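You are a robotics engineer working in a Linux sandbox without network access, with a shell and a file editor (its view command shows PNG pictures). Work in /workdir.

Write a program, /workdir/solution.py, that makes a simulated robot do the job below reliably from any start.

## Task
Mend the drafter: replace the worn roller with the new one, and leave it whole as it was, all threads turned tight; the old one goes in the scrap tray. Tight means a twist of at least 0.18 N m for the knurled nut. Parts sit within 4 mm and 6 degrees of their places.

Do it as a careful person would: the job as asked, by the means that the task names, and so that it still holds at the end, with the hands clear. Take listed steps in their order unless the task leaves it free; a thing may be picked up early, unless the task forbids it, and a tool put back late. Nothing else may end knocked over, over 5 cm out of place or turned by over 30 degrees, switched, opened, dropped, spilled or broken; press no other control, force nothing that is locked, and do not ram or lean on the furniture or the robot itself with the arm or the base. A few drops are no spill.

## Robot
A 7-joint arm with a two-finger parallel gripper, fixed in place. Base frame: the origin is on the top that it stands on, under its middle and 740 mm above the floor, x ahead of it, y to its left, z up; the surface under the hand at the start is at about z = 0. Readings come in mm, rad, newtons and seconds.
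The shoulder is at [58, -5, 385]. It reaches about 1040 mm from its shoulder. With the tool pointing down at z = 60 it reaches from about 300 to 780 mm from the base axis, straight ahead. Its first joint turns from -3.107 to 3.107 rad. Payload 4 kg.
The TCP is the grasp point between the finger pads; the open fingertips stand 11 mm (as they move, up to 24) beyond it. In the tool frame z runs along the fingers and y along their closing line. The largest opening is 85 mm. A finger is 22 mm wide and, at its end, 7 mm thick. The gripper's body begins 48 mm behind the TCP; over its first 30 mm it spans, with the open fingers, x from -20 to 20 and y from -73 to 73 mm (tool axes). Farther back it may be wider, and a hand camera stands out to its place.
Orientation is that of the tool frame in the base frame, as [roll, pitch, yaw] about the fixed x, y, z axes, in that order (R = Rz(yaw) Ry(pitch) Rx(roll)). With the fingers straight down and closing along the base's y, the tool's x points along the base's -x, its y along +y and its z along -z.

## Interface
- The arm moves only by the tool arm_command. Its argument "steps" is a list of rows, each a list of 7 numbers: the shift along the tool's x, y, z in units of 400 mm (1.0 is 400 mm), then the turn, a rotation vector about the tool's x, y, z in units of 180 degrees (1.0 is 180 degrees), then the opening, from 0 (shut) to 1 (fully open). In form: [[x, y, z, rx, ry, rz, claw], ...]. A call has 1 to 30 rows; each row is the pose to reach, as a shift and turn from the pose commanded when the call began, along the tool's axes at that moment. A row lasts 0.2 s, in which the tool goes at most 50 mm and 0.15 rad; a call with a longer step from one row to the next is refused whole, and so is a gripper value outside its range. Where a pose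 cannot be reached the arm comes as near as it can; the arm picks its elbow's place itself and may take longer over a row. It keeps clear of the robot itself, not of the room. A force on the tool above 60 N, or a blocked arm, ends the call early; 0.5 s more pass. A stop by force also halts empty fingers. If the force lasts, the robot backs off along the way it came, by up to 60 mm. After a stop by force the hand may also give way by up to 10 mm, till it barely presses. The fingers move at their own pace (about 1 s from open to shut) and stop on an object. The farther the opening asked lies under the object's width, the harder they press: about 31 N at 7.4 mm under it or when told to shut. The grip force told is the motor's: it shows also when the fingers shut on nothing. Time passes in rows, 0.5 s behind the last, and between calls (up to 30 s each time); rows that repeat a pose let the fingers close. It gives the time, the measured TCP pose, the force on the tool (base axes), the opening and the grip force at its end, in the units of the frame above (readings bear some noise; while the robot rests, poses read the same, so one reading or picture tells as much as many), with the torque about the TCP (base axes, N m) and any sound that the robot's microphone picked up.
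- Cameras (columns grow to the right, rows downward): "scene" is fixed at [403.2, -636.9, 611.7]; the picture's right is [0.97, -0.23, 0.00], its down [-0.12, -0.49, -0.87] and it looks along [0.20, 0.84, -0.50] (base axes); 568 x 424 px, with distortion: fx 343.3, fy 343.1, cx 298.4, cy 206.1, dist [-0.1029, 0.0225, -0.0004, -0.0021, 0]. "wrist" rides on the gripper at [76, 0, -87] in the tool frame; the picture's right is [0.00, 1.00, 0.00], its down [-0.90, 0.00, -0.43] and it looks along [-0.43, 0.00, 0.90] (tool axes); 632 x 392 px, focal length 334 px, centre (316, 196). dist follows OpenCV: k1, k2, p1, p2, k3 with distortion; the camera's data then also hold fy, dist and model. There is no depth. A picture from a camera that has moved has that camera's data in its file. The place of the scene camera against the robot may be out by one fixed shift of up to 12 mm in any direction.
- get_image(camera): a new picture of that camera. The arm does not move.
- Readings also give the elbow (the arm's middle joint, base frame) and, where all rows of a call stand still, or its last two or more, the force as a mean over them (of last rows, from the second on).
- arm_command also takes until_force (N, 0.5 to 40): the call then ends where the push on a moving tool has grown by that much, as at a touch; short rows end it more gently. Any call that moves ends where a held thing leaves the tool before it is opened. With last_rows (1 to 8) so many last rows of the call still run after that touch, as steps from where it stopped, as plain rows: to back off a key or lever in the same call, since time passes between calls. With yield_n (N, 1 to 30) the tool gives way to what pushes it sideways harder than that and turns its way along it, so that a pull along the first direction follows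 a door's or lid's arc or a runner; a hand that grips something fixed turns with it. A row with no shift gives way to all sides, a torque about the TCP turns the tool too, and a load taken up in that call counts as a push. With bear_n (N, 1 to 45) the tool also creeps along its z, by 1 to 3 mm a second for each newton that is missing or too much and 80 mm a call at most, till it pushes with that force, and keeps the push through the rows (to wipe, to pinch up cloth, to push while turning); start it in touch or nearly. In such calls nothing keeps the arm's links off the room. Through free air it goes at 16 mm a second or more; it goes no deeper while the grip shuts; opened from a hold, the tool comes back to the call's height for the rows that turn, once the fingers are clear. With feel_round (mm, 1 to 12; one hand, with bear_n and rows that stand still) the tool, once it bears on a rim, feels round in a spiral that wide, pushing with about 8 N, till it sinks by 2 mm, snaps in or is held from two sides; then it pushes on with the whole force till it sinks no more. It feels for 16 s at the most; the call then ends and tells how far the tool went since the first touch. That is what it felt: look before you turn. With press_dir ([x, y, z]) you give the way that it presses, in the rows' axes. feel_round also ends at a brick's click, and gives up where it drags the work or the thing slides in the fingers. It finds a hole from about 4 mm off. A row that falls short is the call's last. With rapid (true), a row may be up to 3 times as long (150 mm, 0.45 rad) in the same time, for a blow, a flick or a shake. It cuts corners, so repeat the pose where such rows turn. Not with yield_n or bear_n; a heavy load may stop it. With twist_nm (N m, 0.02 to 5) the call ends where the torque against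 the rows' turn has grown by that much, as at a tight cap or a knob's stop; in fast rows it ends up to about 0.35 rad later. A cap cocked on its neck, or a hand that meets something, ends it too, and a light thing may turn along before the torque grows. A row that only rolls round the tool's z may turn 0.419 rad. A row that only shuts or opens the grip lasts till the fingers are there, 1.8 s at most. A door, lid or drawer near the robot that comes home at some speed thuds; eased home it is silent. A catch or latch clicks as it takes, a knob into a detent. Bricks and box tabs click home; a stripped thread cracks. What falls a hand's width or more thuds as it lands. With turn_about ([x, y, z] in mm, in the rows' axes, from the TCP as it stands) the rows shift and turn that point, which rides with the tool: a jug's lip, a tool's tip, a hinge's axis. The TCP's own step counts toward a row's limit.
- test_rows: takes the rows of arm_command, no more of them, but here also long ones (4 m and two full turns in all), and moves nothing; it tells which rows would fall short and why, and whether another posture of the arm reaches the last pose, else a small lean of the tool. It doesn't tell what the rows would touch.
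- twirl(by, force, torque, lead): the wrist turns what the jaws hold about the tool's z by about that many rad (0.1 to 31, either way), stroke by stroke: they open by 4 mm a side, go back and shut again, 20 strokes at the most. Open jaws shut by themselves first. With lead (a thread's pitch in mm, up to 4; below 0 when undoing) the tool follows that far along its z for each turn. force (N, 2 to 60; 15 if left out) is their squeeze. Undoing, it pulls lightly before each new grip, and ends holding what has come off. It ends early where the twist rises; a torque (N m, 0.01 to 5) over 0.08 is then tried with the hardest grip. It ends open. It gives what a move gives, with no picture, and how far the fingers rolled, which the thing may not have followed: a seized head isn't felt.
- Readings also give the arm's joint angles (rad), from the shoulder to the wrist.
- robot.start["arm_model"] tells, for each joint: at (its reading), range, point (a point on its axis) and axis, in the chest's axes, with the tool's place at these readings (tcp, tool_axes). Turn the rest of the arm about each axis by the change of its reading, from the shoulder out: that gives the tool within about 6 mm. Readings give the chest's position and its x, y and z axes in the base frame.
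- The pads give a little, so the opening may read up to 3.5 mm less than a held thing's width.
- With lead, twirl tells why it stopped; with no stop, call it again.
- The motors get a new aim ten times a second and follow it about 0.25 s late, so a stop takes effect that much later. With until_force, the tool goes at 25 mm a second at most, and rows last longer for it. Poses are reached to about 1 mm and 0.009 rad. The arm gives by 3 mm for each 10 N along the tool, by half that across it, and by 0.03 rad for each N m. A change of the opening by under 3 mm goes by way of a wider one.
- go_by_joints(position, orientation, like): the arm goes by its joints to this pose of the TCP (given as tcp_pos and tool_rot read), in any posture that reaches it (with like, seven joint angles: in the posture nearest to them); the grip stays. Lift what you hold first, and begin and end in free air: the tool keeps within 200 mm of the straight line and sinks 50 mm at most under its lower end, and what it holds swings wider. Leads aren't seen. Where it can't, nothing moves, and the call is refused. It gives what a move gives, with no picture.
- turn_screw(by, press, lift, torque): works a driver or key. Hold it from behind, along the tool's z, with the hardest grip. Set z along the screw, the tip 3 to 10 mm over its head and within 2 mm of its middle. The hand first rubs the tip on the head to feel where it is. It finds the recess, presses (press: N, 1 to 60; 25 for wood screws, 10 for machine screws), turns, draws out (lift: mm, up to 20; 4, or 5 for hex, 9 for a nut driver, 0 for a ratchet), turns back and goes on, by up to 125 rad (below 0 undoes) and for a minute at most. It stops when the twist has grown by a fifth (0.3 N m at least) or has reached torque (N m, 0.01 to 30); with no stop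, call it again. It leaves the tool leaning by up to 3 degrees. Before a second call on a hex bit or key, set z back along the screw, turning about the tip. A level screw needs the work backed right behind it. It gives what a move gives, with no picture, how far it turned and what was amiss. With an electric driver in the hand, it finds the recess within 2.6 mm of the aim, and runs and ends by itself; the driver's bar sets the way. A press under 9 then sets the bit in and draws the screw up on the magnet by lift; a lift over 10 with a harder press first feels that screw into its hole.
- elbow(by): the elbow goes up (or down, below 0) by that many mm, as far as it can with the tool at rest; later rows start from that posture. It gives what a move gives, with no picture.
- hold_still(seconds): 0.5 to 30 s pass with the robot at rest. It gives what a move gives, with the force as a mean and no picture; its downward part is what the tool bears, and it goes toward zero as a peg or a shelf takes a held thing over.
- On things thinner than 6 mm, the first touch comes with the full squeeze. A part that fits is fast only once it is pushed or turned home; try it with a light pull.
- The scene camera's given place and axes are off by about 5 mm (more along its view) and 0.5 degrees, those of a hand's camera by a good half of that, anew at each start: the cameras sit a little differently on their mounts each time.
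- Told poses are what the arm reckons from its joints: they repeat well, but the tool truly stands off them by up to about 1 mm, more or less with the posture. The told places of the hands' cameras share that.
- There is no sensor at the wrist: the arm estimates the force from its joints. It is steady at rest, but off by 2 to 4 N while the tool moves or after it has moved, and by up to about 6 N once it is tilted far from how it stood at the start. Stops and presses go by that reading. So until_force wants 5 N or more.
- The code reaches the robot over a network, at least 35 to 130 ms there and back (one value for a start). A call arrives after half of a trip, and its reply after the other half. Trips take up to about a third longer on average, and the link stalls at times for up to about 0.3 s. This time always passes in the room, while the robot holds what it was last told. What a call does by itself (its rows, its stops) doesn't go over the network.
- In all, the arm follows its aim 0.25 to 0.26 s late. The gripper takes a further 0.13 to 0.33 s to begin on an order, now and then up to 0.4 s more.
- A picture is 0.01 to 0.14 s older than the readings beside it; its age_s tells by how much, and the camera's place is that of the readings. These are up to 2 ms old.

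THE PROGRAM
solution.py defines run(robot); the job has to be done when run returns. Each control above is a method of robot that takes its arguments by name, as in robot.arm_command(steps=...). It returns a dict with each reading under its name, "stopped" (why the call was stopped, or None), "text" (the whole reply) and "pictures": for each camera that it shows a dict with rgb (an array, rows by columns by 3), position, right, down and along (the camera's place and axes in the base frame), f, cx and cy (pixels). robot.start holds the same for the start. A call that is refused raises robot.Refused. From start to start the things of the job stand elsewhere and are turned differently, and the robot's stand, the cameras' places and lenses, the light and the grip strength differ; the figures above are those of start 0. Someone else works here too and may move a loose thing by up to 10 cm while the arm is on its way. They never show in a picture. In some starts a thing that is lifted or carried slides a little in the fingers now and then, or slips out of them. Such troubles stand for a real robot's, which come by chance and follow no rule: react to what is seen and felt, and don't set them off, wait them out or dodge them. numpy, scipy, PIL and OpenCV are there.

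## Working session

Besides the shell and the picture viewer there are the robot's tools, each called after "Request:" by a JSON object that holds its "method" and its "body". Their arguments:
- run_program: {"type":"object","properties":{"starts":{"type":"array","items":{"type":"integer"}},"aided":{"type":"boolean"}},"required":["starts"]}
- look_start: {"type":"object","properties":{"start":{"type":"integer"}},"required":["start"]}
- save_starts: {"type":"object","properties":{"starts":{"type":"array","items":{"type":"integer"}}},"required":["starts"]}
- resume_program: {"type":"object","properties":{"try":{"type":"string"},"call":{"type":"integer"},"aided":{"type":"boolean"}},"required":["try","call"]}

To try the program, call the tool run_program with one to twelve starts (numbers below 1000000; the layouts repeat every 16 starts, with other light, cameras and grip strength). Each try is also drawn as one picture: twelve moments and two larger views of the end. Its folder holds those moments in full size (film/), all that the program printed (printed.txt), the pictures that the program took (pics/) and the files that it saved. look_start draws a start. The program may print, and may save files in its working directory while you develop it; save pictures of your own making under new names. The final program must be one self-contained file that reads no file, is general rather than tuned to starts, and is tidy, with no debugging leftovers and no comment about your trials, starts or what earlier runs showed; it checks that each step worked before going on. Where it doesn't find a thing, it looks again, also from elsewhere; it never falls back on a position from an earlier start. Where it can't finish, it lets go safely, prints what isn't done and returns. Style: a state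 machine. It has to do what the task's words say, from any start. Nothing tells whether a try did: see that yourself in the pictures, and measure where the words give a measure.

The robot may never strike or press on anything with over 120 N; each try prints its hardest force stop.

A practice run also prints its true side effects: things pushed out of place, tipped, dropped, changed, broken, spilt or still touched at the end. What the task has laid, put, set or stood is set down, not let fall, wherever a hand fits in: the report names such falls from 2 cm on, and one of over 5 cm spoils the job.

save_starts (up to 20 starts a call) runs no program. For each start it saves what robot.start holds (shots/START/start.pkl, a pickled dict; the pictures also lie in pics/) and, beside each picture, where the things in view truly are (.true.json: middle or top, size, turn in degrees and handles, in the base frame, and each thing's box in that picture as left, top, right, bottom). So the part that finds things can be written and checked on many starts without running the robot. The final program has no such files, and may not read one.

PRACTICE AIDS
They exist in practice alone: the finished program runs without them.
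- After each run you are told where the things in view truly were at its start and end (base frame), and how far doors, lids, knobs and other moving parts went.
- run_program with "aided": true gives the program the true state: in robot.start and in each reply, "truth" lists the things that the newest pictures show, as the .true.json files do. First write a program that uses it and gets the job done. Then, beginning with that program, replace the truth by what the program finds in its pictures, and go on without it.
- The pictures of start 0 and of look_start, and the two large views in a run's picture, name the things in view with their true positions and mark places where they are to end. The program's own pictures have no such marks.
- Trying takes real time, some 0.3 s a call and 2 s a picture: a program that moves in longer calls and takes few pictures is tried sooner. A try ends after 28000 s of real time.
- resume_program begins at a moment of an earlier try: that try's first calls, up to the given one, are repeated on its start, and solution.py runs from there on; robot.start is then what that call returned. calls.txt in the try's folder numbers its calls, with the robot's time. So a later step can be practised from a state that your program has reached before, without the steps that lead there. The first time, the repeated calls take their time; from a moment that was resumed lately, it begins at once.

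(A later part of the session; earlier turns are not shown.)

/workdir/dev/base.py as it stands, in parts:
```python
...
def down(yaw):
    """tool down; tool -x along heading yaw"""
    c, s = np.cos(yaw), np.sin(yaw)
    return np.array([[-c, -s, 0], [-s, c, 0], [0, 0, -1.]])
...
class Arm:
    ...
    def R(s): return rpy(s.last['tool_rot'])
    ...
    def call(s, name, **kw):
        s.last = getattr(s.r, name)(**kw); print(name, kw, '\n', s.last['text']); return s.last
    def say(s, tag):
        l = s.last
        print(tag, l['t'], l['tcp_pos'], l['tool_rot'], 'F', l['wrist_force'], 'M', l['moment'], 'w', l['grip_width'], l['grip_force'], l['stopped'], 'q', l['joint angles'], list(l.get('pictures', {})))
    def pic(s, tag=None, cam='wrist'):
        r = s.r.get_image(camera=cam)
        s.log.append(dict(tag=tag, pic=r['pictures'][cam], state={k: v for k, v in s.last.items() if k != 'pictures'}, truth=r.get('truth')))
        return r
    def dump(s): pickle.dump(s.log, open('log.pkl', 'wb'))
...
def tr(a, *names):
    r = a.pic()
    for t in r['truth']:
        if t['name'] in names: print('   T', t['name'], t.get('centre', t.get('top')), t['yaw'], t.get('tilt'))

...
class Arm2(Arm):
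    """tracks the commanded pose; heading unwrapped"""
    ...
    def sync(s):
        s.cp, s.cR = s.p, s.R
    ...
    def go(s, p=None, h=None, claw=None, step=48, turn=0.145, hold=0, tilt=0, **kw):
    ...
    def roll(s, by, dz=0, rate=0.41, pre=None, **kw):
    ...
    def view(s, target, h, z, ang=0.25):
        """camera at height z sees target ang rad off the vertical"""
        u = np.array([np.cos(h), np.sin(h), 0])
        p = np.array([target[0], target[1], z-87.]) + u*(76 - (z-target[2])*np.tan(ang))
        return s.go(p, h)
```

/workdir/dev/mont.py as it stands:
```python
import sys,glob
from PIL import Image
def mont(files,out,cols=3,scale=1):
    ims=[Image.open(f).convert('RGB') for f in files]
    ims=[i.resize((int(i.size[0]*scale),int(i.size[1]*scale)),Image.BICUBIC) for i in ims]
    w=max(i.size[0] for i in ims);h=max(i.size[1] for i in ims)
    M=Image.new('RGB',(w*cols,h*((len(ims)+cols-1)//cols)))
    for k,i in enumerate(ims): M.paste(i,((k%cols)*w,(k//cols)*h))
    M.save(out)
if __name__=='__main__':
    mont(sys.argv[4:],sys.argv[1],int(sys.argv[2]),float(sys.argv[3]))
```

```bash
cd /workdir; for d in $(ls -d runs/* | tail -4); do echo $d; grep -E "^(wall0)" $d/printed.txt; tail -1 $d/printed.txt; done; grep -E "^(go |roll|wall|   T)" $d/printed.txt | cut -c1-190
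```

```text
runs/007_start10
wall0 1798015051.5126784
wall 42.63886380195618
runs/007_start13
wall0 1798015051.4927897
wall 154.24222230911255
runs/007_start2
wall0 1798015051.5082195
wall 107.37897086143494
runs/007_start3
wall0 1798015052.1538248
wall 153.27317643165588
wall0 1798015052.1538248
go 1.3 [302.2, 346.3, 389.8] [-3.142, 0.0, -3.141] F [-0.2, -0.7, -1.7] M [-0.01, 0.06, 0.19] w 85.3 0.1 None q [0.901, 0.293, -0.077, 1.564, 0.023, 1.285, 2.161] []
go 8.4 [447.8, 211.9, 390.3] [-3.138, -0.002, -0.789] F [0.2, -1.9, -1.5] M [0.2, 0.01, 0.16] w 85.3 0.0 None q [0.874, 0.353, 0.536, 1.518, -0.183, 1.318, -1.108] []
go 9.4 [447.7, 210.7, 390.3] [-3.138, -0.002, -1.077] F [0.3, -1.2, -0.3] M [0.03, 0.12, 0.05] w 85.3 0.1 None q [0.909, 0.358, 0.59, 1.522, -0.201, 1.319, -1.375] []
go 11.6 [479.5, 216.7, 222.6] [-3.14, -0.002, -2.203] F [0.4, -1.0, -0.1] M [0.12, 0.09, 0.14] w 85.3 0.1 None q [0.967, 0.682, 0.78, 1.709, -0.559, 0.986, -2.182] []
go 14.1 [504.3, 216.9, 222.9] [3.138, 0.002, -0.995] F [0.7, -2.2, -2.0] M [0.31, 0.19, 0.23] w 85.3 0.1 None q [0.73, 0.653, 0.445, 1.616, -0.326, 0.951, -1.166] []
go 16.9 [510.7, 246.8, 223.1] [-3.141, -0.002, 0.581] F [-0.1, -1.1, 0.6] M [0.07, -0.01, 0.21] w 85.3 0.1 None q [0.518, 0.661, 0.033, 1.534, -0.026, 0.944, 0.103] []
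go 19.8 [479.5, 253.1, 222.2] [3.139, 0.002, 2.153] F [0.4, -1.3, -1.0] M [0.15, 0.24, 0.21] w 85.3 0.0 None q [0.291, 0.658, -0.398, 1.618, 0.305, 0.923, 1.354] []
wall 20.6287944316864
go 24.4 [435.4, 207.0, 187.9] [-3.138, -0.002, -0.698] F [-0.1, -0.4, -1.3] M [0.18, 0.11, 0.19] w 40.5 0.1 None q [0.763, 0.585, 0.377, 1.89, -0.314, 0.721, -0.902] []
go 26.9 [412.5, 184.2, 169.9] [-3.142, -0.002, -2.122] F [0.8, -0.1, 0.8] M [0.02, 0.12, 0.22] w 40.5 0.1 None q [1.0, 0.658, 0.754, 2.012, -0.672, 0.737, -1.95] []
go 28.4 [412.6, 183.5, 116.3] [3.141, -0.004, -2.121] F [-0.8, 0.4, -1.0] M [-0.19, -0.01, 0.25] w 40.5 0.0 None q [0.916, 0.761, 0.635, 2.04, -0.798, 0.606, -1.843] []
roll 33.5 [412.3, 184.2, 117.8] [3.142, -0.002, 3.086] F [-2.6, 0.8, -1.4] M [0.09, 0.01, 0.09] w 29.9 30.4 None q [-0.122, 0.939, -0.935, 2.002, 1.091, 0.82, 1.613] []
go 34.7 [412.4, 184.2, 117.8] [3.14, -0.004, 3.086] F [-1.2, 1.6, -8.3] M [0.13, -0.02, 0.06] w 29.9 30.6 None q [-0.124, 0.941, -0.937, 2.0, 1.089, 0.822, 1.616] []
go 35.5 [412.4, 184.2, 117.8] [3.142, -0.004, 3.086] F [-2.7, 0.5, -1.2] M [0.12, 0.03, 0.05] w 29.9 30.5 None q [-0.124, 0.941, -0.937, 1.998, 1.089, 0.822, 1.616] []
roll 40.3 [413.0, 184.6, 118.0] [3.142, 0.002, -2.124] F [-0.2, -0.5, -1.5] M [0.1, -0.02, 0.24] w 38.1 0.0 None q [1.065, 0.846, 0.88, 2.046, -1.002, 0.756, -1.665] []
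wall 47.73652362823486
roll 45.3 [413.0, 184.4, 119.2] [3.141, 0.002, 3.081] F [-0.9, 0.3, -1.6] M [0.03, 0.11, 0.11] w 29.9 30.7 None q [-0.11, 0.922, -0.913, 2.0, 1.07, 0.801, 1.625] []
go 46.4 [413.0, 184.4, 119.2] [3.142, 0.002, 3.084] F [0.8, 0.8, -10.6] M [-0.03, 0.02, 0.14] w 29.9 30.9 None q [-0.11, 0.922, -0.911, 2.002, 1.07, 0.801, 1.628] []
go 47.2 [413.0, 184.4, 119.2] [3.142, 0.002, 3.084] F [-0.9, -0.6, -2.7] M [-0.09, 0.04, 0.12] w 29.9 30.8 None q [-0.11, 0.922, -0.911, 2.002, 1.07, 0.801, 1.628] []
roll 52.0 [413.3, 185.0, 118.7] [-3.14, 0.002, -2.125] F [-0.2, -1.6, -0.4] M [0.19, -0.06, 0.21] w 38.1 0.1 None q [1.065, 0.845, 0.88, 2.047, -1.0, 0.752, -1.669] []
wall 66.621657371521
roll 56.8 [412.4, 184.3, 120.6] [3.14, 0.002, 3.087] F [-2.3, 2.7, -0.9] M [-0.07, 0.19, 0.12] w 29.9 30.9 None q [-0.115, 0.922, -0.92, 2.004, 1.073, 0.806, 1.628] []
go 58.0 [412.4, 184.3, 120.6] [3.14, 0.002, 3.086] F [-1.1, 3.2, -5.9] M [-0.08, 0.19, 0.12] w 29.9 30.2 None q [-0.115, 0.922, -0.922, 2.004, 1.073, 0.806, 1.628] []
go 58.7 [412.4, 184.3, 120.6] [3.14, 0.002, 3.088] F [-2.0, 2.6, -1.2] M [-0.11, 0.19, 0.1] w 29.9 30.8 None q [-0.115, 0.922, -0.92, 2.004, 1.073, 0.805, 1.628] []
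roll 63.3 [412.9, 184.5, 120.3] [-3.14, 0.001, -2.119] F [1.3, -1.3, -0.5] M [0.23, 0.3, 0.29] w 38.1 0.0 None q [1.066, 0.841, 0.883, 2.047, -0.997, 0.757, -1.663] []
wall 82.62855815887451
roll 68.3 [412.7, 184.3, 121.1] [3.14, -0.004, 3.089] F [-0.8, 0.6, 2.1] M [0.13, 0.24, 0.15] w 29.9 30.4 None q [-0.105, 0.909, -0.897, 1.997, 1.04, 0.791, 1.66] []
go 69.5 [412.7, 184.3, 121.1] [3.14, -0.005, 3.089] F [0.6, 2.2, -6.4] M [0.19, 0.21, 0.16] w 29.9 30.3 None q [-0.105, 0.909, -0.897, 1.997, 1.04, 0.791, 1.662] []
go 70.3 [412.7, 184.3, 121.1] [3.14, -0.003, 3.084] F [1.0, -0.1, 0.6] M [0.21, 0.24, 0.2] w 29.9 30.3 None q [-0.103, 0.908, -0.894, 1.997, 1.038, 0.789, 1.656] []
roll 75.1 [413.2, 184.1, 120.6] [-3.138, 0.004, -2.122] F [0.7, 0.2, -1.3] M [-0.05, 0.15, 0.12] w 38.1 0.2 None q [1.082, 0.852, 0.909, 2.049, -1.016, 0.773, -1.648] []
wall 100.23559951782227
roll 80.1 [412.8, 184.5, 121.6] [3.14, 0.004, 3.082] F [-0.6, 0.3, -1.2] M [0.24, 0.14, 0.13] w 29.9 31.1 None q [-0.089, 0.888, -0.867, 2.004, 1.028, 0.764, 1.66] []
go 81.3 [412.8, 184.5, 121.6] [3.14, 0.004, 3.079] F [0.7, 0.2, -10.4] M [0.27, 0.12, 0.14] w 29.9 31.1 None q [-0.087, 0.888, -0.866, 2.004, 1.026, 0.763, 1.658] []
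go 82.0 [412.8, 184.5, 121.6] [3.14, 0.004, 3.079] F [-0.3, -0.9, -5.0] M [0.25, 0.17, 0.12] w 29.9 30.3 None q [-0.087, 0.888, -0.866, 2.004, 1.026, 0.763, 1.658] []
roll 87.3 [413.1, 184.5, 122.3] [-3.14, 0.0, -2.124] F [0.7, 0.6, 0.1] M [-0.17, 0.2, 0.13] w 38.1 0.0 None q [1.114, 0.876, 0.967, 2.046, -1.04, 0.82, -1.628] []
wall 117.02988243103027
roll 92.1 [413.0, 184.4, 122.8] [-3.14, 0.005, 3.087] F [0.9, -0.1, -1.1] M [0.09, 0.21, 0.27] w 29.6 31.2 None q [-0.087, 0.887, -0.871, 2.002, 1.026, 0.771, 1.665] []
go 93.3 [413.0, 184.4, 122.8] [3.142, 0.003, 3.084] F [2.2, 0.3, -10.8] M [0.16, 0.21, 0.28] w 29.6 30.5 None q [-0.087, 0.887, -0.869, 2.002, 1.023, 0.77, 1.663] []
go 94.1 [413.0, 184.4, 122.8] [3.142, 0.003, 3.084] F [0.3, -0.8, -2.5] M [0.11, 0.23, 0.29] w 29.6 30.9 None q [-0.087, 0.887, -0.869, 2.002, 1.023, 0.77, 1.665] []
roll 98.9 [413.6, 184.6, 123.5] [-3.138, -0.002, -2.122] F [0.5, 0.6, -1.6] M [-0.13, 0.17, 0.25] w 37.7 0.1 None q [1.114, 0.874, 0.967, 2.042, -1.035, 0.82, -1.634] []
wall 134.82492589950562
roll 103.9 [412.7, 183.9, 124.1] [3.14, 0.0, 3.088] F [-2.6, 1.7, -0.3] M [0.04, 0.17, 0.08] w 29.2 30.9 None q [-0.12, 0.915, -0.925, 1.998, 1.058, 0.813, 1.642] []
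go 105.1 [413.0, 183.6, 126.6] [3.142, 0.0, 3.081] F [-0.8, 0.3, -0.8] M [-0.05, 0.12, 0.07] w 29.2 31.3 None q [-0.12, 0.909, -0.929, 1.998, 1.049, 0.817, 1.642] []
   T drafter stand [492.0, 235.0, 49.0] 33.0 0
   T knurled nut [413.0, 184.0, 108.0] -44.0 0
   T knurled nut [571.0, 286.0, 98.0] 33.0 0
go 105.9 [413.2, 183.3, 147.3] [3.142, 0.002, 3.081] F [0.9, -1.3, -0.7] M [0.26, 0.22, 0.18] w 29.2 31.0 None q [-0.147, 0.874, -0.97, 1.986, 0.995, 0.855, 1.684] []
   T drafter stand [492.0, 235.0, 49.0] 33.0 0
   T knurled nut [414.0, 183.0, 129.0] -44.0 0
   T knurled nut [571.0, 286.0, 98.0] 33.0 0
wall 153.27317643165588
```

```bash
cd /workdir; cat >> dev/base.py <<'EOF'
import builtins
def print(*a):
    with open('dbg.txt', 'a') as f: builtins.print(*a, file=f)
def _call(s, name, **kw):
    s.last = getattr(s.r, name)(**kw); s.say(name + str({k: v for k, v in kw.items() if name != 'go_by_joints'}))
    print('    ', {k: v for k, v in s.last.items() if k not in ('text','t','tcp_pos','tool_rot','wrist_force','moment','grip_width','grip_force','joint angles','elbow','chest position','chest axes','truth','pictures','stopped')}); return s.last
Arm.call = _call
def _say(s, tag):
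    l = s.last
    print(tag, l['t'], l['tcp_pos'], np.round(Rot.from_matrix(down(np.arctan2(-s.R[1,0], -s.R[0,0])).T@s.R).as_rotvec()[:2],3), l['tool_rot'][2], 'F', l['wrist_force'], 'M', l['moment'][2], 'w', l['grip_width'], l['grip_force'], 'q7', l['joint angles'][6], (l['stopped'] or '')[:150], l.get('sound') or '')
Arm.say = _say
EOF
cat dev/base.py > solution.py; cat >> solution.py <<'EOF'
def run(robot):
    a = Arm2(robot); a.claw = 32/85
    c = np.array([533,159,0.]); y=np.radians(48-180); h=y-np.pi/2
    N=('worn roller','roller','drafter stand')
    a.go(c+[0,0,120], h, claw=28/85); a.pic('pre')
    a.go(c+[0,0,77], step=10, until_force=8); a.pic('at')
    a.go(claw=0, hold=2); a.pic('held')
    a.go(c+[0,0,115], step=6); tr(a,*N)
    a.go(c+[0,0,160]); a.pic('held')
    t=np.array([766,129,0.])
    a.go(t+[0,0,160], np.radians(-8+90)); a.pic('held')
    a.go(t+[0,0,60]); a.pic('held')
    a.go(t+[0,0,20], step=3, until_force=6)
    a.go(claw=30/85, hold=2); a.pic('set')
    a.go(t+[0,0,160], claw=1); tr(a,*N)
    a.view(c+[0,0,60], h, 230, 0.3); a.pic('open')
    a.view(c+[0,0,60], y, 230, 0.3); a.pic('open')
    v=np.array([np.cos(h),np.sin(h),0])
    a.view(c+[0,0,60]+v*60, h, 215, 0.7); a.pic('slot')
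    a.view(c+[0,0,60]-v*60, h, 215, 0.1); a.pic('slot')
    r=np.array([149,231,14.]); hr=np.radians(-13-90)
    a.go([300,200,220])
    a.view(r, hr, 260, 0.3); a.pic('roller')
    a.go(r+[0,0,90], hr, claw=45/85); a.pic('roller')
    a.go(r+[0,0,15], step=10, until_force=8); a.pic('at')
    a.go(claw=0, hold=2); a.pic('held')
    a.go(r+[0,0,60], step=10); tr(a,*N)
    a.go(r+[0,0,150])
    a.go(c+[0,0,165], h); a.pic('held')
    a.go(c+[0,0,110], h); a.pic('held')
    a.dump()
EOF
```

```text
(no output)
```

Request:
{"method": "resume_program", "body": {"try": "runs/006_start0", "call": 155, "aided": true}}

```text
start 0: the program ran to its end; ended at 609 s after 43 calls; force stops 0; side effects: draft roller is still touched; picture: runs/008_start0/film.png
truly, at the start (base frame, mm): drafter stand middle [533.0, 159.0, 49.0], turned 48.0 degrees; roller middle [499.0, 122.0, 62.0], turned 48.0 degrees; roller middle [149.0, 231.0, 14.0], turned -13.0 degrees; roller middle [566.0, 196.0, 62.0], turned 48.0 degrees; weighting arm middle [533.0, 159.0, 80.0], turned 48.0 degrees; knurled nut middle [470.0, 89.0, 98.0], turned 48.0 degrees; knurled nut middle [596.0, 229.0, 98.0], turned 48.0 degrees; worn roller middle [533.0, 159.0, 62.0], turned 48.0 degrees; draft scrap top [766.0, 129.0, 4.0], turned -8.0 degrees; spare roller board middle [282.0, 145.0, 17.0], turned 9.0 degrees; drafter leaflet middle [527.0, 444.0, 133.0], turned -2.0 degrees
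truly, at the end (base frame, mm): drafter stand middle [533.0, 159.0, 49.0], turned 48.0 degrees; roller middle [499.0, 122.0, 62.0], turned 48.0 degrees; roller middle [533.0, 159.0, 95.0], turned -132.0 degrees; roller middle [566.0, 196.0, 62.0], turned 48.0 degrees; weighting arm middle [480.0, -90.0, 10.0], turned 10.0 degrees; knurled nut middle [440.0, -29.0, 8.0], turned 46.0 degrees; knurled nut middle [500.0, -30.0, 8.0], turned -8.0 degrees; worn roller middle [766.0, 127.0, 18.0], turned -8.0 degrees; draft scrap top [766.0, 129.0, 4.0], turned -8.0 degrees; scrap tray middle [766.0, 129.0, 16.0], turned -8.0 degrees; spare roller board middle [282.0, 145.0, 17.0], turned 9.0 degrees; drafter leaflet middle [527.0, 444.0, 133.0], turned -2.0 degrees
```

```bash
cd /workdir; d=$(ls -d runs/* | tail -1); echo $d; cut -c1-150 $d/dbg.txt; tail -1 $d/calls.txt; python3 dev/mont.py pics/a.png 4 0.75 $(ls $d/pics/*wrist.png | tail -20)
```

```text
runs/008_start0
go 559.6 [532.5, 158.3, 119.5] [0.002 0.   ] -0.736 F [-0.6, -1.3, 0.3] M -0.01 w 28.0 0.0 q7 -0.731  
go 562.0 [532.8, 158.6, 76.1] [-0. -0.] -0.736 F [-1.8, -0.6, 1.1] M -0.14 w 28.0 0.0 q7 -0.709  
go 564.0 [532.9, 158.7, 76.3] [0.002 0.   ] -0.736 F [-1.2, -0.2, 1.2] M -0.16 w 13.7 30.6 q7 -0.709  
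go 566.2 [532.9, 158.3, 114.5] [0.002 0.   ] -0.736 F [-0.7, -0.5, -1.3] M 0.1 w 13.7 30.8 q7 -0.731  
   T drafter stand [533.0, 159.0, 49.0] 48.0 0
   T roller [499.0, 122.0, 62.0] 48.0 0
   T roller [149.0, 231.0, 14.0] -13.0 34
   T roller [566.0, 196.0, 62.0] 48.0 0
   T worn roller [533.0, 158.0, 100.0] 48.0 0
go 567.1 [532.5, 158.9, 159.5] [0.002 0.   ] -0.736 F [-1.4, -0.8, 0.6] M -0.04 w 13.7 31.1 q7 -0.761  
go 569.5 [765.7, 127.8, 159.7] [-0.002 -0.002] -1.71 F [-0.8, -0.5, -0.5] M -0.13 w 13.7 30.7 q7 -1.772  
go 570.9 [767.2, 128.6, 61.6] [ 0.002 -0.004] -1.709 F [-0.3, -0.5, 1.9] M -0.13 w 13.7 30.8 q7 -1.749  
go 574.1 [765.7, 127.7, 32.2] [-0.002 -0.   ] -1.709 F [-0.9, -0.2, 0.6] M -0.01 w 13.7 30.8 q7 -1.754 stopped in row 13: the force on the tool change
go 575.8 [765.8, 127.7, 32.1] [ 0. -0.] -1.709 F [-0.6, 0.0, 0.6] M -0.04 w 30.0 0.0 q7 -1.754  
go 577.5 [765.6, 128.1, 160.2] [0.002 0.005] -1.708 F [-0.7, -0.1, 0.5] M 0.01 w 85.1 0.1 q7 -1.778  
   T drafter stand [533.0, 159.0, 49.0] 48.0 0
   T roller [499.0, 122.0, 62.0] 48.0 0
   T roller [149.0, 231.0, 14.0] -13.0 34
   T roller [566.0, 196.0, 62.0] 48.0 0
   T worn roller [766.0, 127.0, 18.0] -8.0 0
go 580.0 [515.4, 175.2, 143.5] [-0.001  0.002] -0.737 F [-1.5, -0.6, 0.4] M -0.12 w 85.1 0.2 q7 -0.812  
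go 583.0 [517.0, 141.4, 142.6] [ 0.002 -0.005] 0.838 F [-0.7, 0.0, 1.9] M 0.11 w 85.1 0.0 q7 0.436  
go 585.9 [529.5, 162.0, 128.0] [0.001 0.   ] -0.736 F [0.3, -1.0, 0.6] M -0.05 w 85.1 0.0 q7 -0.78  
go 586.9 [532.9, 159.1, 127.9] [-0.001 -0.002] -0.733 F [-0.5, -1.3, 0.6] M 0.2 w 85.1 0.0 q7 -0.771  
go 589.8 [300.4, 200.6, 220.2] [-0.001 -0.002] -0.733 F [-0.4, -0.4, 1.0] M -0.1 w 85.1 0.2 q7 -1.19  
go 593.4 [149.3, 232.0, 173.0] [-0.006 -0.004] 1.344 F [-1.0, -0.9, 1.2] M -0.04 w 85.1 0.0 q7 -0.042  
go 594.6 [149.7, 231.8, 103.5] [-0.002 -0.004] 1.34 F [-1.1, -0.7, 1.5] M 0.01 w 45.1 0.0 q7 -0.099  
go 598.6 [149.8, 231.8, 28.7] [-0.004 -0.004] 1.34 F [-0.5, -0.4, 0.7] M -0.08 w 45.1 0.1 q7 -0.082  
go 600.9 [149.8, 232.0, 29.0] [-0.004 -0.004] 1.34 F [-0.5, 0.7, 2.1] M -0.15 w 13.7 30.8 q7 -0.082  
go 602.7 [149.9, 231.7, 74.1] [-0.004 -0.002] 1.34 F [-0.8, -1.3, -0.5] M -0.13 w 13.7 30.5 q7 -0.087  
   T drafter stand [533.0, 159.0, 49.0] 48.0 0
   T roller [499.0, 122.0, 62.0] 48.0 0
   T roller [150.0, 231.0, 59.0] -13.0 39
   T worn roller [766.0, 127.0, 18.0] -8.0 0
go 604.1 [150.3, 231.4, 164.2] [-0.004 -0.004] 1.34 F [-0.7, -1.1, -0.5] M 0.04 w 13.7 30.8 q7 -0.059  
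go 607.7 [533.9, 158.5, 164.6] [-0.004  0.002] -0.735 F [0.1, -1.0, -1.3] M 0.04 w 13.7 30.7 q7 -0.784  
go 609.0 [533.9, 159.1, 109.7] [0.    0.005] -0.735 F [-1.4, -0.8, -0.5] M -0.13 w 13.7 31.3 q7 -0.752  
198 609.2 s get_image
```

View /workdir/pics/a.png

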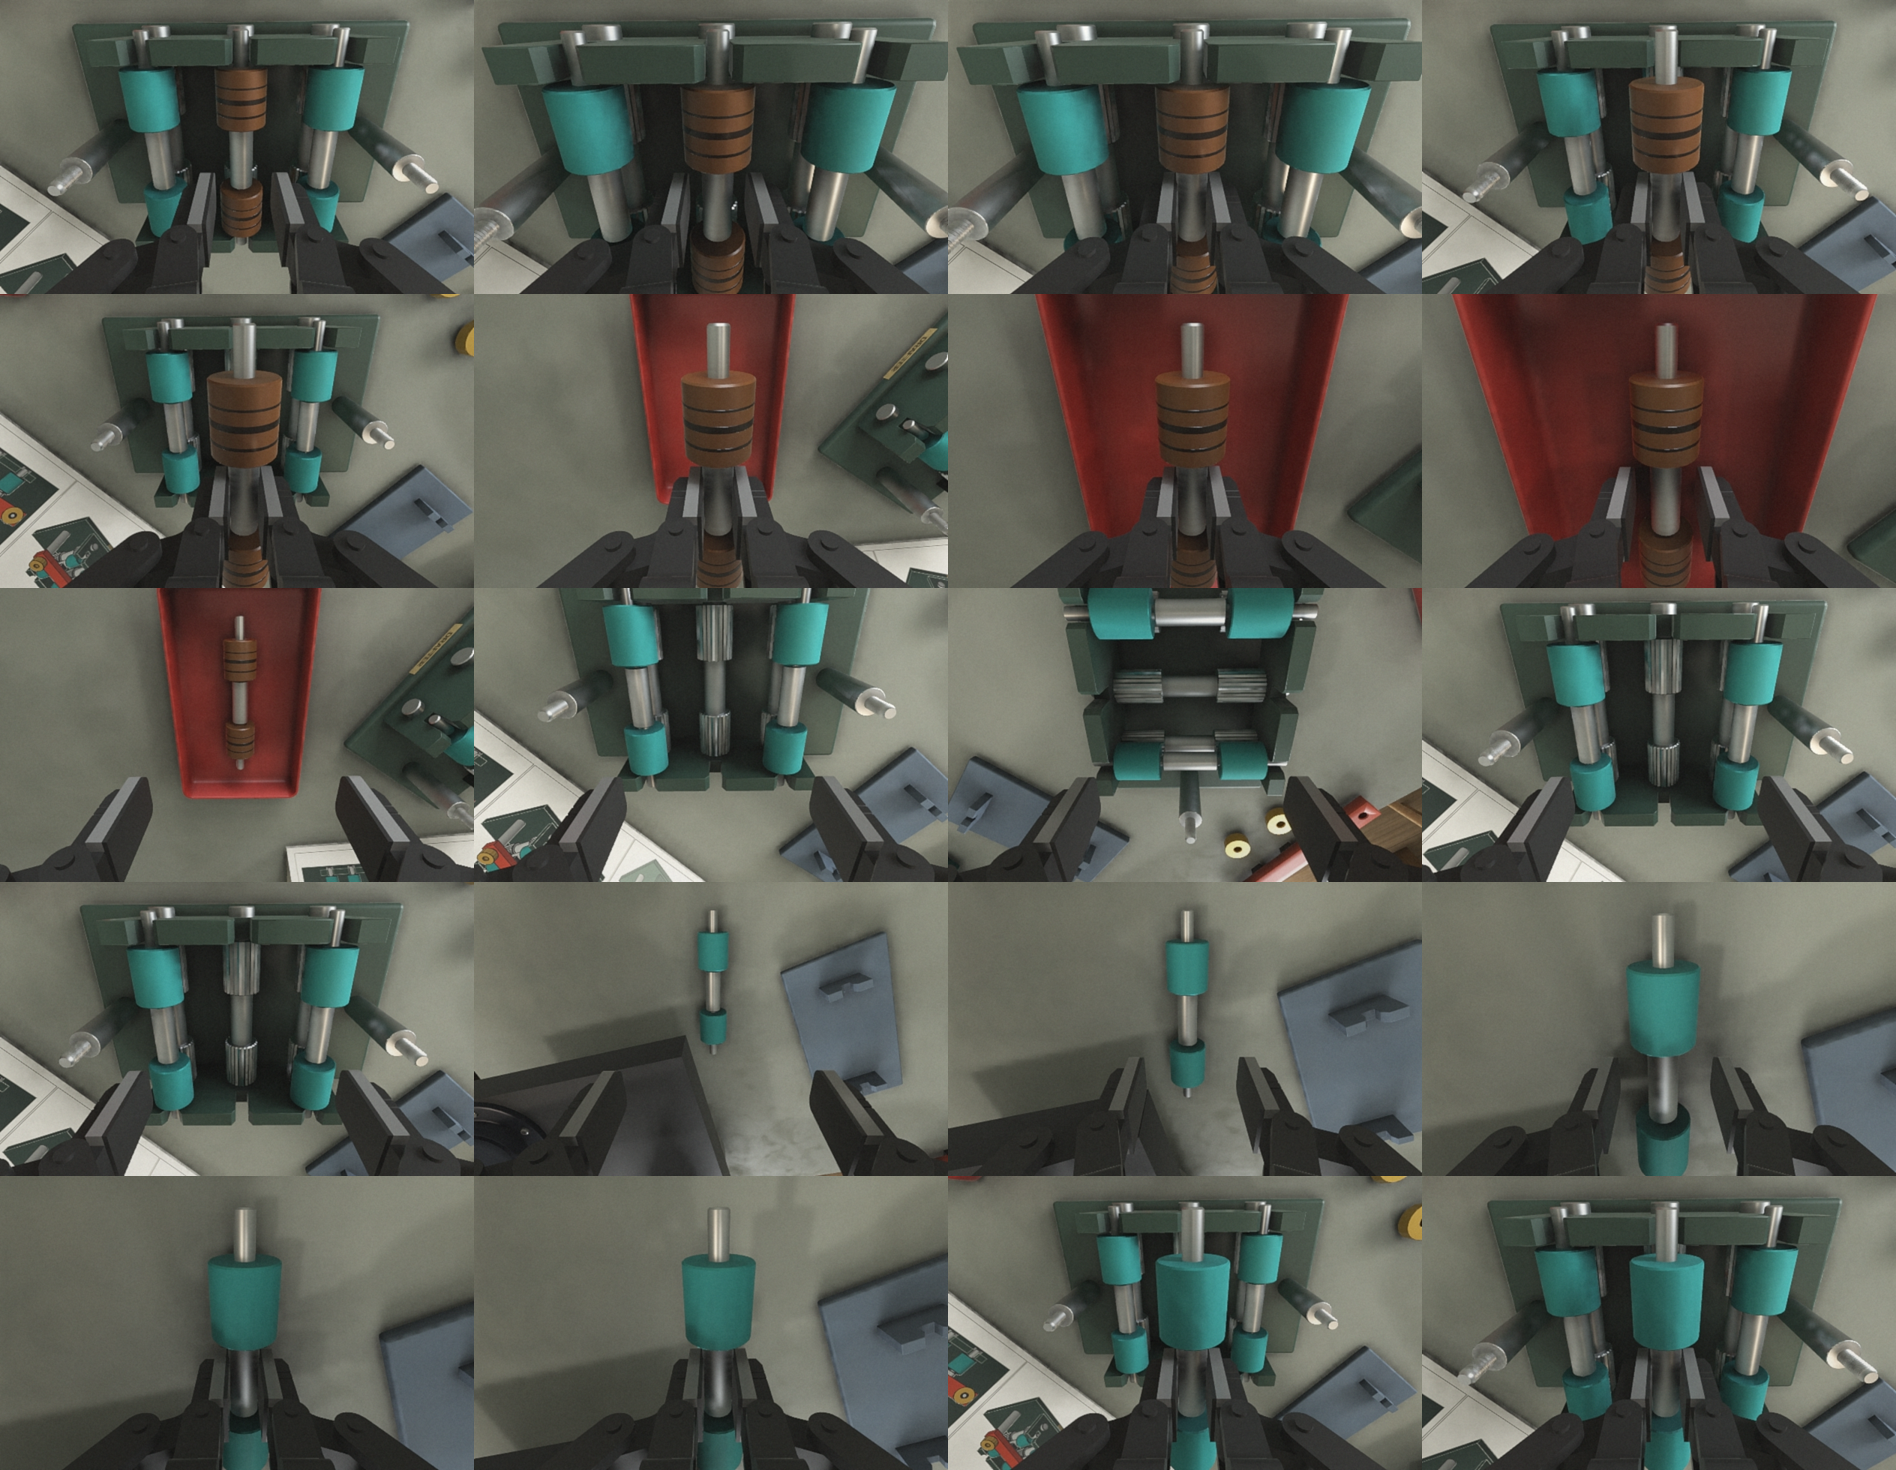

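```bash
cd /workdir; cat dev/base.py > solution.py; cat >> solution.py <<'EOF'
def run(robot):
    a = Arm2(robot); a.claw = 0
    c = np.array([533,159,0.]); y=np.radians(48-180); h=y-np.pi/2
    u=np.array([np.cos(y),np.sin(y),0]); v=np.array([np.cos(h),np.sin(h),0]); Z=np.array([0,0,1.])
    for du,dv in ((2,0),(0,2),(0,-3.5),(0,0)):
        print('roller', du,dv)
        a.go(c+du*u+dv*v+110*Z, h)
        a.go(c+du*u+dv*v+70*Z, h, step=3, until_force=8)
    a.go(claw=28/85, hold=2); a.go(c+170*Z); tr(a,'roller')
    p=np.array([480,-90,0.]); hp=np.radians(-170); w=np.array([np.cos(hp),np.sin(hp),0])
    a.go(p-28*w+170*Z, hp, claw=45/85); a.pic('arm')
    a.go(p-28*w+32*Z, step=15); a.pic('arm')
    a.go(claw=0, hold=2); a.pic('armheld')
    a.go(p-28*w+170*Z); tr(a,'weighting arm')
    a.go(c-28*u+170*Z, y); a.pic('armheld')
    a.go(c-28*u+126*Z, y); tr(a,'weighting arm')
    for du,dv in ((3,0),(2,0),(0,2),(-1.2,0),(0,-1.2),(0,0)):
        print('arm', du,dv)
        a.go(c+(du-28)*u+dv*v+126*Z, y)
        a.go(c+(du-28)*u+dv*v+95*Z, y, step=3, until_force=8); tr(a,'weighting arm')
    a.go(claw=38/85, hold=2); a.go(c+170*Z-28*u); tr(a,'weighting arm', 'drafter stand')
    n=np.array([440,-29,0.])
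    a.go(n+150*Z, y, claw=50/85); a.pic('nut')
    a.go(n+26.5*Z, step=15); a.pic('nut')
    a.go(claw=0, hold=2); a.go(n+150*Z); a.pic('nutheld')
    s=c+94*u
    a.go(s+150*Z); a.pic('nutheld')
    a.go(s+132*Z); tr(a,'knurled nut')
    for du,dv in ((3,0),(2,0),(0,1.2),(0,0)):
        print('nut', du,dv)
        a.go(s+du*u+dv*v+132*Z)
        a.go(s+du*u+dv*v+110*Z, step=2, until_force=6); tr(a,'knurled nut')
    a.dump()
EOF
```

```text
(no output)
```

Request:
{"method": "resume_program", "body": {"try": "runs/008_start0", "call": 198, "aided": true}}

```text
start 0: the program ran to its end; ended at 690 s after 67 calls; force stops 0; side effects: draft nut is still touched; picture: runs/009_start0/film.png
truly, at the start (base frame, mm): drafter stand middle [533.0, 159.0, 49.0], turned 48.0 degrees; roller middle [499.0, 122.0, 62.0], turned 48.0 degrees; roller middle [149.0, 231.0, 14.0], turned -13.0 degrees; roller middle [566.0, 196.0, 62.0], turned 48.0 degrees; weighting arm middle [533.0, 159.0, 80.0], turned 48.0 degrees; knurled nut middle [470.0, 89.0, 98.0], turned 48.0 degrees; knurled nut middle [596.0, 229.0, 98.0], turned 48.0 degrees; worn roller middle [533.0, 159.0, 62.0], turned 48.0 degrees; draft scrap top [766.0, 129.0, 4.0], turned -8.0 degrees; spare roller board middle [282.0, 145.0, 17.0], turned 9.0 degrees; drafter leaflet middle [527.0, 444.0, 133.0], turned -2.0 degrees
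truly, at the end (base frame, mm): drafter stand middle [532.0, 159.0, 49.0], turned 48.0 degrees; roller middle [498.0, 122.0, 62.0], turned 48.0 degrees; roller middle [532.0, 160.0, 62.0], turned -132.0 degrees; roller middle [566.0, 196.0, 62.0], turned 48.0 degrees; weighting arm middle [532.0, 159.0, 80.0], turned 48.0 degrees; knurled nut middle [469.0, 89.0, 106.0], turned 38.0 degrees; knurled nut middle [500.0, -30.0, 8.0], turned -8.0 degrees; worn roller middle [766.0, 127.0, 18.0], turned -8.0 degrees; draft scrap top [766.0, 129.0, 4.0], turned -8.0 degrees; spare roller board middle [282.0, 145.0, 17.0], turned 9.0 degrees; scrap tray middle [766.0, 129.0, 16.0], turned -8.0 degrees; drafter leaflet middle [527.0, 444.0, 133.0], turned -2.0 degrees
```

```bash
cd /workdir; d=$(ls -d runs/* | tail -1); echo $d; cut -c1-125 $d/dbg.txt | grep -v "596.0, 229\|500.0, -30"; tail -1 $d/calls.txt; python3 dev/mont.py pics/a.png 4 0.75 $(ls $d/pics/*wrist.png | tail -22 | sed -n '1,7p;12,19p;22p')
```

```text
runs/009_start0
roller 2 0
go 610.0 [531.2, 157.7, 110.4] [-0.004 -0.004] -0.733 F [-0.8, -0.8, -0.5] M -0.02 w 13.7 30.9 q7 -0.749  
go 613.6 [532.1, 158.5, 77.5] [ 0.001 -0.004] -0.733 F [-0.3, 2.8, 0.1] M -0.07 w 13.7 30.8 q7 -0.73 stopped in row 14: the f
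roller 0 2
go 614.4 [530.6, 159.1, 110.0] [-0.002 -0.002] -0.733 F [-0.6, -0.3, -0.7] M -0.01 w 13.7 31.1 q7 -0.752  
go 616.2 [531.2, 160.6, 102.0] [-0.002 -0.014] -0.731 F [-1.4, 0.1, -0.7] M 0.01 w 13.7 30.6 q7 -0.74 stopped in row 6: the f
roller 0 -3.5
go 617.1 [535.7, 156.3, 110.1] [-0.006 -0.002] -0.731 F [-1.5, -0.6, -0.3] M -0.09 w 13.7 31.3 q7 -0.747  
go 618.9 [535.3, 156.5, 101.7] [-0.004 -0.002] -0.735 F [-1.9, 0.5, 2.7] M 0.14 w 13.7 30.6 q7 -0.745 stopped in row 6: the f
roller 0 0
go 619.8 [532.9, 159.1, 110.8] [ 0.001 -0.   ] -0.735 F [-0.8, 0.3, -0.5] M -0.33 w 13.7 30.6 q7 -0.754  
go 623.4 [533.2, 158.5, 77.1] [ 0.001 -0.012] -0.733 F [-1.1, 0.5, 1.3] M -0.09 w 13.7 30.7 q7 -0.728 stopped in row 14: the 
go 625.2 [533.0, 158.5, 77.1] [ 0.004 -0.004] -0.733 F [-0.5, 0.4, -0.1] M -0.1 w 28.0 0.1 q7 -0.728  
go 626.3 [533.0, 158.8, 170.4] [-0.    -0.005] -0.733 F [-0.1, 0.1, -1.0] M -0.25 w 28.0 0.1 q7 -0.785  
   T roller [499.0, 122.0, 62.0] 48.0 0
   T roller [533.0, 159.0, 62.0] -132.0 36
   T roller [566.0, 196.0, 62.0] 48.0 0
go 628.4 [506.5, -84.9, 169.7] [ 0.009 -0.002] 0.178 F [-0.4, -0.5, 1.0] M -0.11 w 44.8 0.1 q7 0.426  
go 632.0 [506.6, -85.0, 31.7] [ 0.008 -0.002] 0.175 F [-1.2, -0.8, 0.3] M -0.09 w 44.8 0.0 q7 0.433  
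go 634.0 [506.5, -85.7, 31.7] [ 0.002 -0.004] 0.173 F [-1.5, 0.4, 4.0] M -0.17 w 26.0 30.7 q7 0.428  
go 635.5 [506.3, -85.4, 170.3] [ 0.001 -0.004] 0.173 F [-0.7, -1.2, -2.5] M -0.07 w 26.0 30.8 q7 0.407  
   T weighting arm [480.0, -90.0, 148.0] 10.0 0
go 638.2 [551.8, 177.6, 170.3] [0.006 0.002] 0.832 F [-0.3, -0.2, -1.2] M -0.05 w 26.0 30.8 q7 0.431  
go 639.9 [550.7, 179.6, 125.7] [0.006 0.002] 0.832 F [-1.3, -0.6, -1.6] M -0.07 w 26.0 31.1 q7 0.421  
   T weighting arm [532.0, 160.0, 104.0] 48.0 0
arm 3 0
go 640.9 [548.9, 177.4, 126.0] [0.006 0.002] 0.832 F [-1.1, -0.2, -1.3] M -0.01 w 26.0 30.5 q7 0.422  
go 643.9 [549.9, 178.1, 101.9] [0.006 0.002] 0.834 F [0.3, 2.2, -0.9] M 0.01 w 26.0 30.6 q7 0.421 stopped in row 11: the forc
   T weighting arm [532.0, 159.0, 80.0] 48.0 0
arm 2 0
go 645.6 [549.9, 178.3, 126.1] [ 0.006 -0.   ] 0.832 F [-0.6, 0.3, -1.1] M 0.05 w 26.0 30.9 q7 0.421  
go 648.6 [550.3, 178.3, 101.8] [0.006 0.002] 0.832 F [-1.1, -0.8, -1.0] M 0.05 w 26.0 30.9 q7 0.417 stopped in row 11: the fo
   T weighting arm [532.0, 159.0, 80.0] 48.0 0
arm 0 2
go 649.6 [550.0, 181.4, 126.4] [0.006 0.002] 0.834 F [-0.8, -0.4, -2.0] M -0.06 w 26.0 31.1 q7 0.414  
go 651.3 [550.8, 179.7, 119.0] [0.001 0.003] 0.838 F [-0.3, -2.2, -1.3] M -0.06 w 26.0 30.8 q7 0.415 stopped in row 5: the fo
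   T weighting arm [533.0, 160.0, 97.0] 48.0 0
arm -1.2 0
go 652.3 [551.9, 180.7, 125.3] [0.004 0.004] 0.836 F [-0.8, -0.3, -1.1] M -0.13 w 26.0 30.6 q7 0.417  
go 653.8 [551.8, 180.6, 120.2] [0.004 0.   ] 0.836 F [-2.0, -2.1, 0.8] M 0.12 w 26.0 31.0 q7 0.414 stopped in row 4: the forc
   T weighting arm [534.0, 161.0, 98.0] 48.0 0
arm 0 -1.2
go 655.0 [552.9, 178.7, 126.2] [0.002 0.003] 0.836 F [-0.1, -0.4, -0.9] M -0.1 w 26.0 30.6 q7 0.421  
go 657.9 [552.0, 178.8, 102.0] [0.004 0.002] 0.836 F [-1.7, -1.5, -0.8] M -0.12 w 26.0 30.4 q7 0.415 stopped in row 11: the f
   T weighting arm [534.0, 159.0, 80.0] 48.0 0
arm 0 0
go 658.8 [550.8, 179.4, 125.9] [ 0.004 -0.002] 0.836 F [-2.6, -0.7, -2.1] M -0.13 w 26.0 31.2 q7 0.415  
go 661.7 [551.5, 179.3, 102.1] [ 0.004 -0.003] 0.838 F [-0.8, -1.1, -1.3] M 0.02 w 26.0 30.7 q7 0.412 stopped in row 11: the 
   T weighting arm [533.0, 160.0, 80.0] 48.0 0
go 663.4 [551.5, 179.4, 102.2] [ 0.004 -0.003] 0.838 F [-1.2, -0.7, 0.0] M 0.11 w 38.4 0.1 q7 0.412  
go 665.2 [551.2, 179.5, 169.0] [ 0.004 -0.003] 0.838 F [-0.8, -0.9, 0.8] M -0.11 w 38.4 0.0 q7 0.417  
   T drafter stand [533.0, 159.0, 49.0] 48.0 0
   T weighting arm [533.0, 160.0, 80.0] 48.0 0
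go 667.7 [439.5, -28.5, 149.4] [ 0.004 -0.003] 0.838 F [-1.1, -0.7, 0.7] M 0.01 w 50.4 0.1 q7 0.771  
go 670.4 [438.7, -28.5, 25.5] [ 0.004 -0.003] 0.838 F [-1.5, -0.8, 0.8] M 0.01 w 50.4 0.0 q7 0.724  
go 672.4 [438.8, -28.5, 25.7] [ 0.004 -0.003] 0.838 F [-1.1, -0.5, 1.0] M -0.04 w 30.0 31.1 q7 0.724  
go 673.6 [439.2, -28.3, 149.8] [ 0.004 -0.003] 0.838 F [-1.3, -1.1, 0.1] M -0.09 w 30.0 31.0 q7 0.756  
go 675.7 [469.2, 88.4, 150.2] [ 0.004 -0.003] 0.838 F [-0.9, -1.6, -0.9] M -0.05 w 30.0 30.7 q7 0.529  
go 676.7 [469.3, 88.4, 131.3] [ 0.005 -0.003] 0.838 F [-0.9, -1.3, -0.1] M -0.03 w 30.0 31.0 q7 0.522  
   T knurled nut [470.0, 89.0, 114.0] 46.0 0
nut 3 0
go 677.7 [467.5, 86.3, 131.6] [ 0.004 -0.002] 0.836 F [-0.9, -0.4, 0.0] M 0.02 w 30.0 30.6 q7 0.525  
go 679.7 [467.6, 86.4, 122.9] [ 0.004 -0.003] 0.838 F [-2.1, -0.5, 0.6] M -0.07 w 30.0 30.9 q7 0.522 stopped in row 7: the fo
   T knurled nut [468.0, 87.0, 105.0] 46.0 0
nut 2 0
go 680.8 [468.1, 86.8, 131.9] [ 0.004 -0.003] 0.838 F [-1.4, -0.3, 0.4] M 0.07 w 30.0 30.6 q7 0.524  
go 682.7 [469.3, 87.9, 122.0] [ 0.004 -0.002] 0.838 F [0.1, 1.5, 0.6] M 0.04 w 30.0 30.6 q7 0.52 stopped in row 6: the force 
   T knurled nut [470.0, 89.0, 104.0] 46.0 0
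nut 0 1.2
go 684.4 [468.5, 89.9, 131.5] [ 0.004 -0.003] 0.838 F [-1.7, -1.7, -0.6] M 0.04 w 30.0 30.5 q7 0.517  
go 686.3 [468.6, 88.5, 121.6] [ 0.006 -0.005] 0.836 F [-1.2, -3.9, -2.9] M -0.11 w 30.0 31.0 q7 0.515 stopped in row 6: the f
   T knurled nut [469.0, 89.0, 104.0] 46.0 0
nut 0 0
go 688.0 [469.7, 88.4, 132.5] [ 0.004 -0.003] 0.836 F [-0.4, -0.8, -0.8] M -0.18 w 30.0 31.1 q7 0.52  
go 689.9 [468.9, 88.8, 122.8] [ 0.011 -0.007] 0.838 F [-3.1, 0.2, -0.6] M -0.07 w 29.1 30.2 q7 0.52 stopped in row 6: the for
   T knurled nut [469.0, 89.0, 106.0] 38.0 0
265 690.1 s get_image
```

View /workdir/pics/a.png

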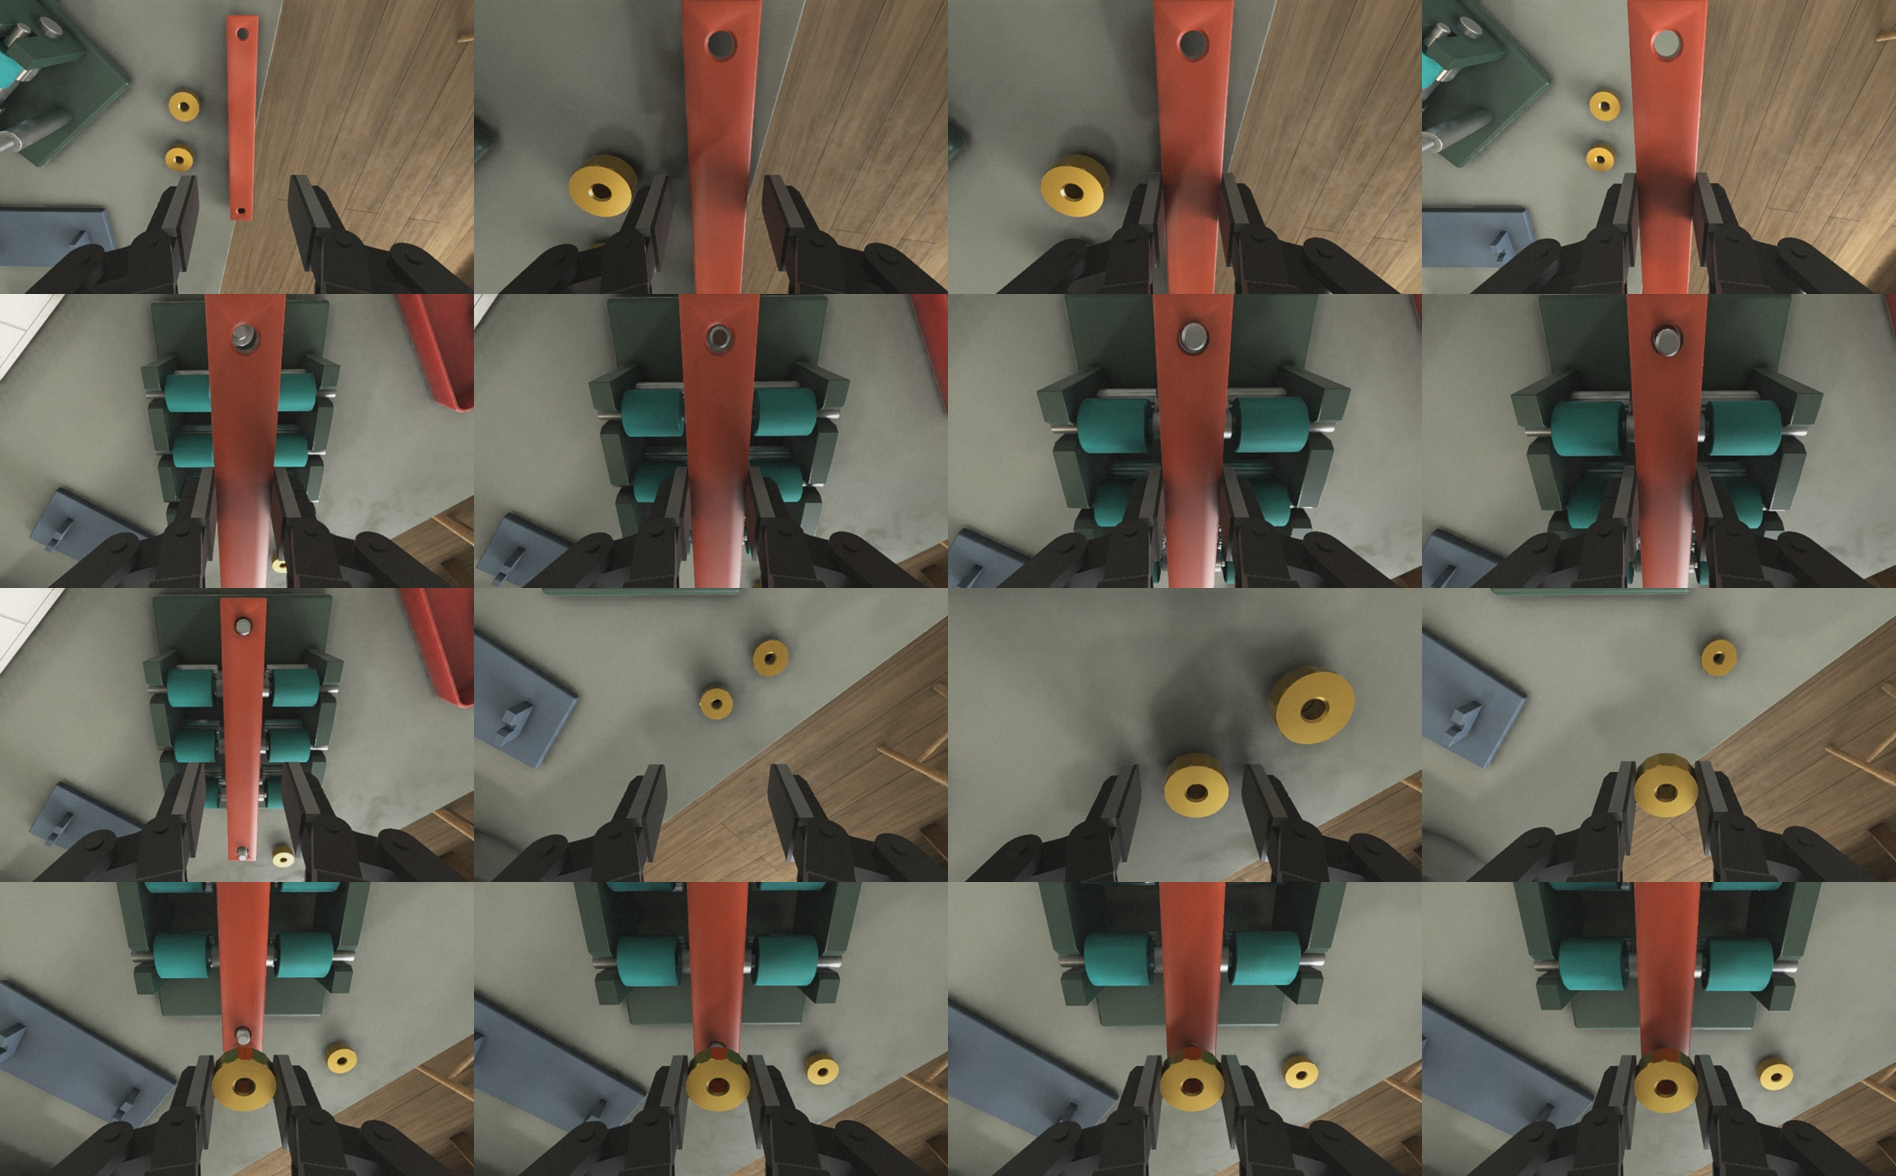

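```bash
cd /workdir; cat dev/base.py > solution.py; cat >> solution.py <<'EOF'
def run(robot):
    a = Arm2(robot); a.claw = 0
    c = np.array([532.3,159.2,0.]); y=np.radians(48-180); h=y-np.pi/2
    u=np.array([np.cos(y),np.sin(y),0]); v=np.array([np.cos(h),np.sin(h),0]); Z=np.array([0,0,1.])
    s=c+94*u
    a.go(s+132*Z, y); tr(a,'knurled nut')
    a.go(s+110*Z, step=2, until_force=6); tr(a,'knurled nut')
    for i in range(4):
        r=a.call('twirl', by=31, force=20, lead=1.25, torque=0.35); tr(a,'knurled nut', 'drafter stand')
        if r['stopped']: break
    a.sync(); a.claw=45/85
    a.go(a.cp*[1,1,0]+116.5*Z, y+1); a.go(claw=0, hold=2)
    for i in range(8):
        a.roll(0.03); print(a.last['moment'])
    tr(a,'knurled nut', 'drafter stand')
    a.dump()
EOF
```

```text
(no output)
```

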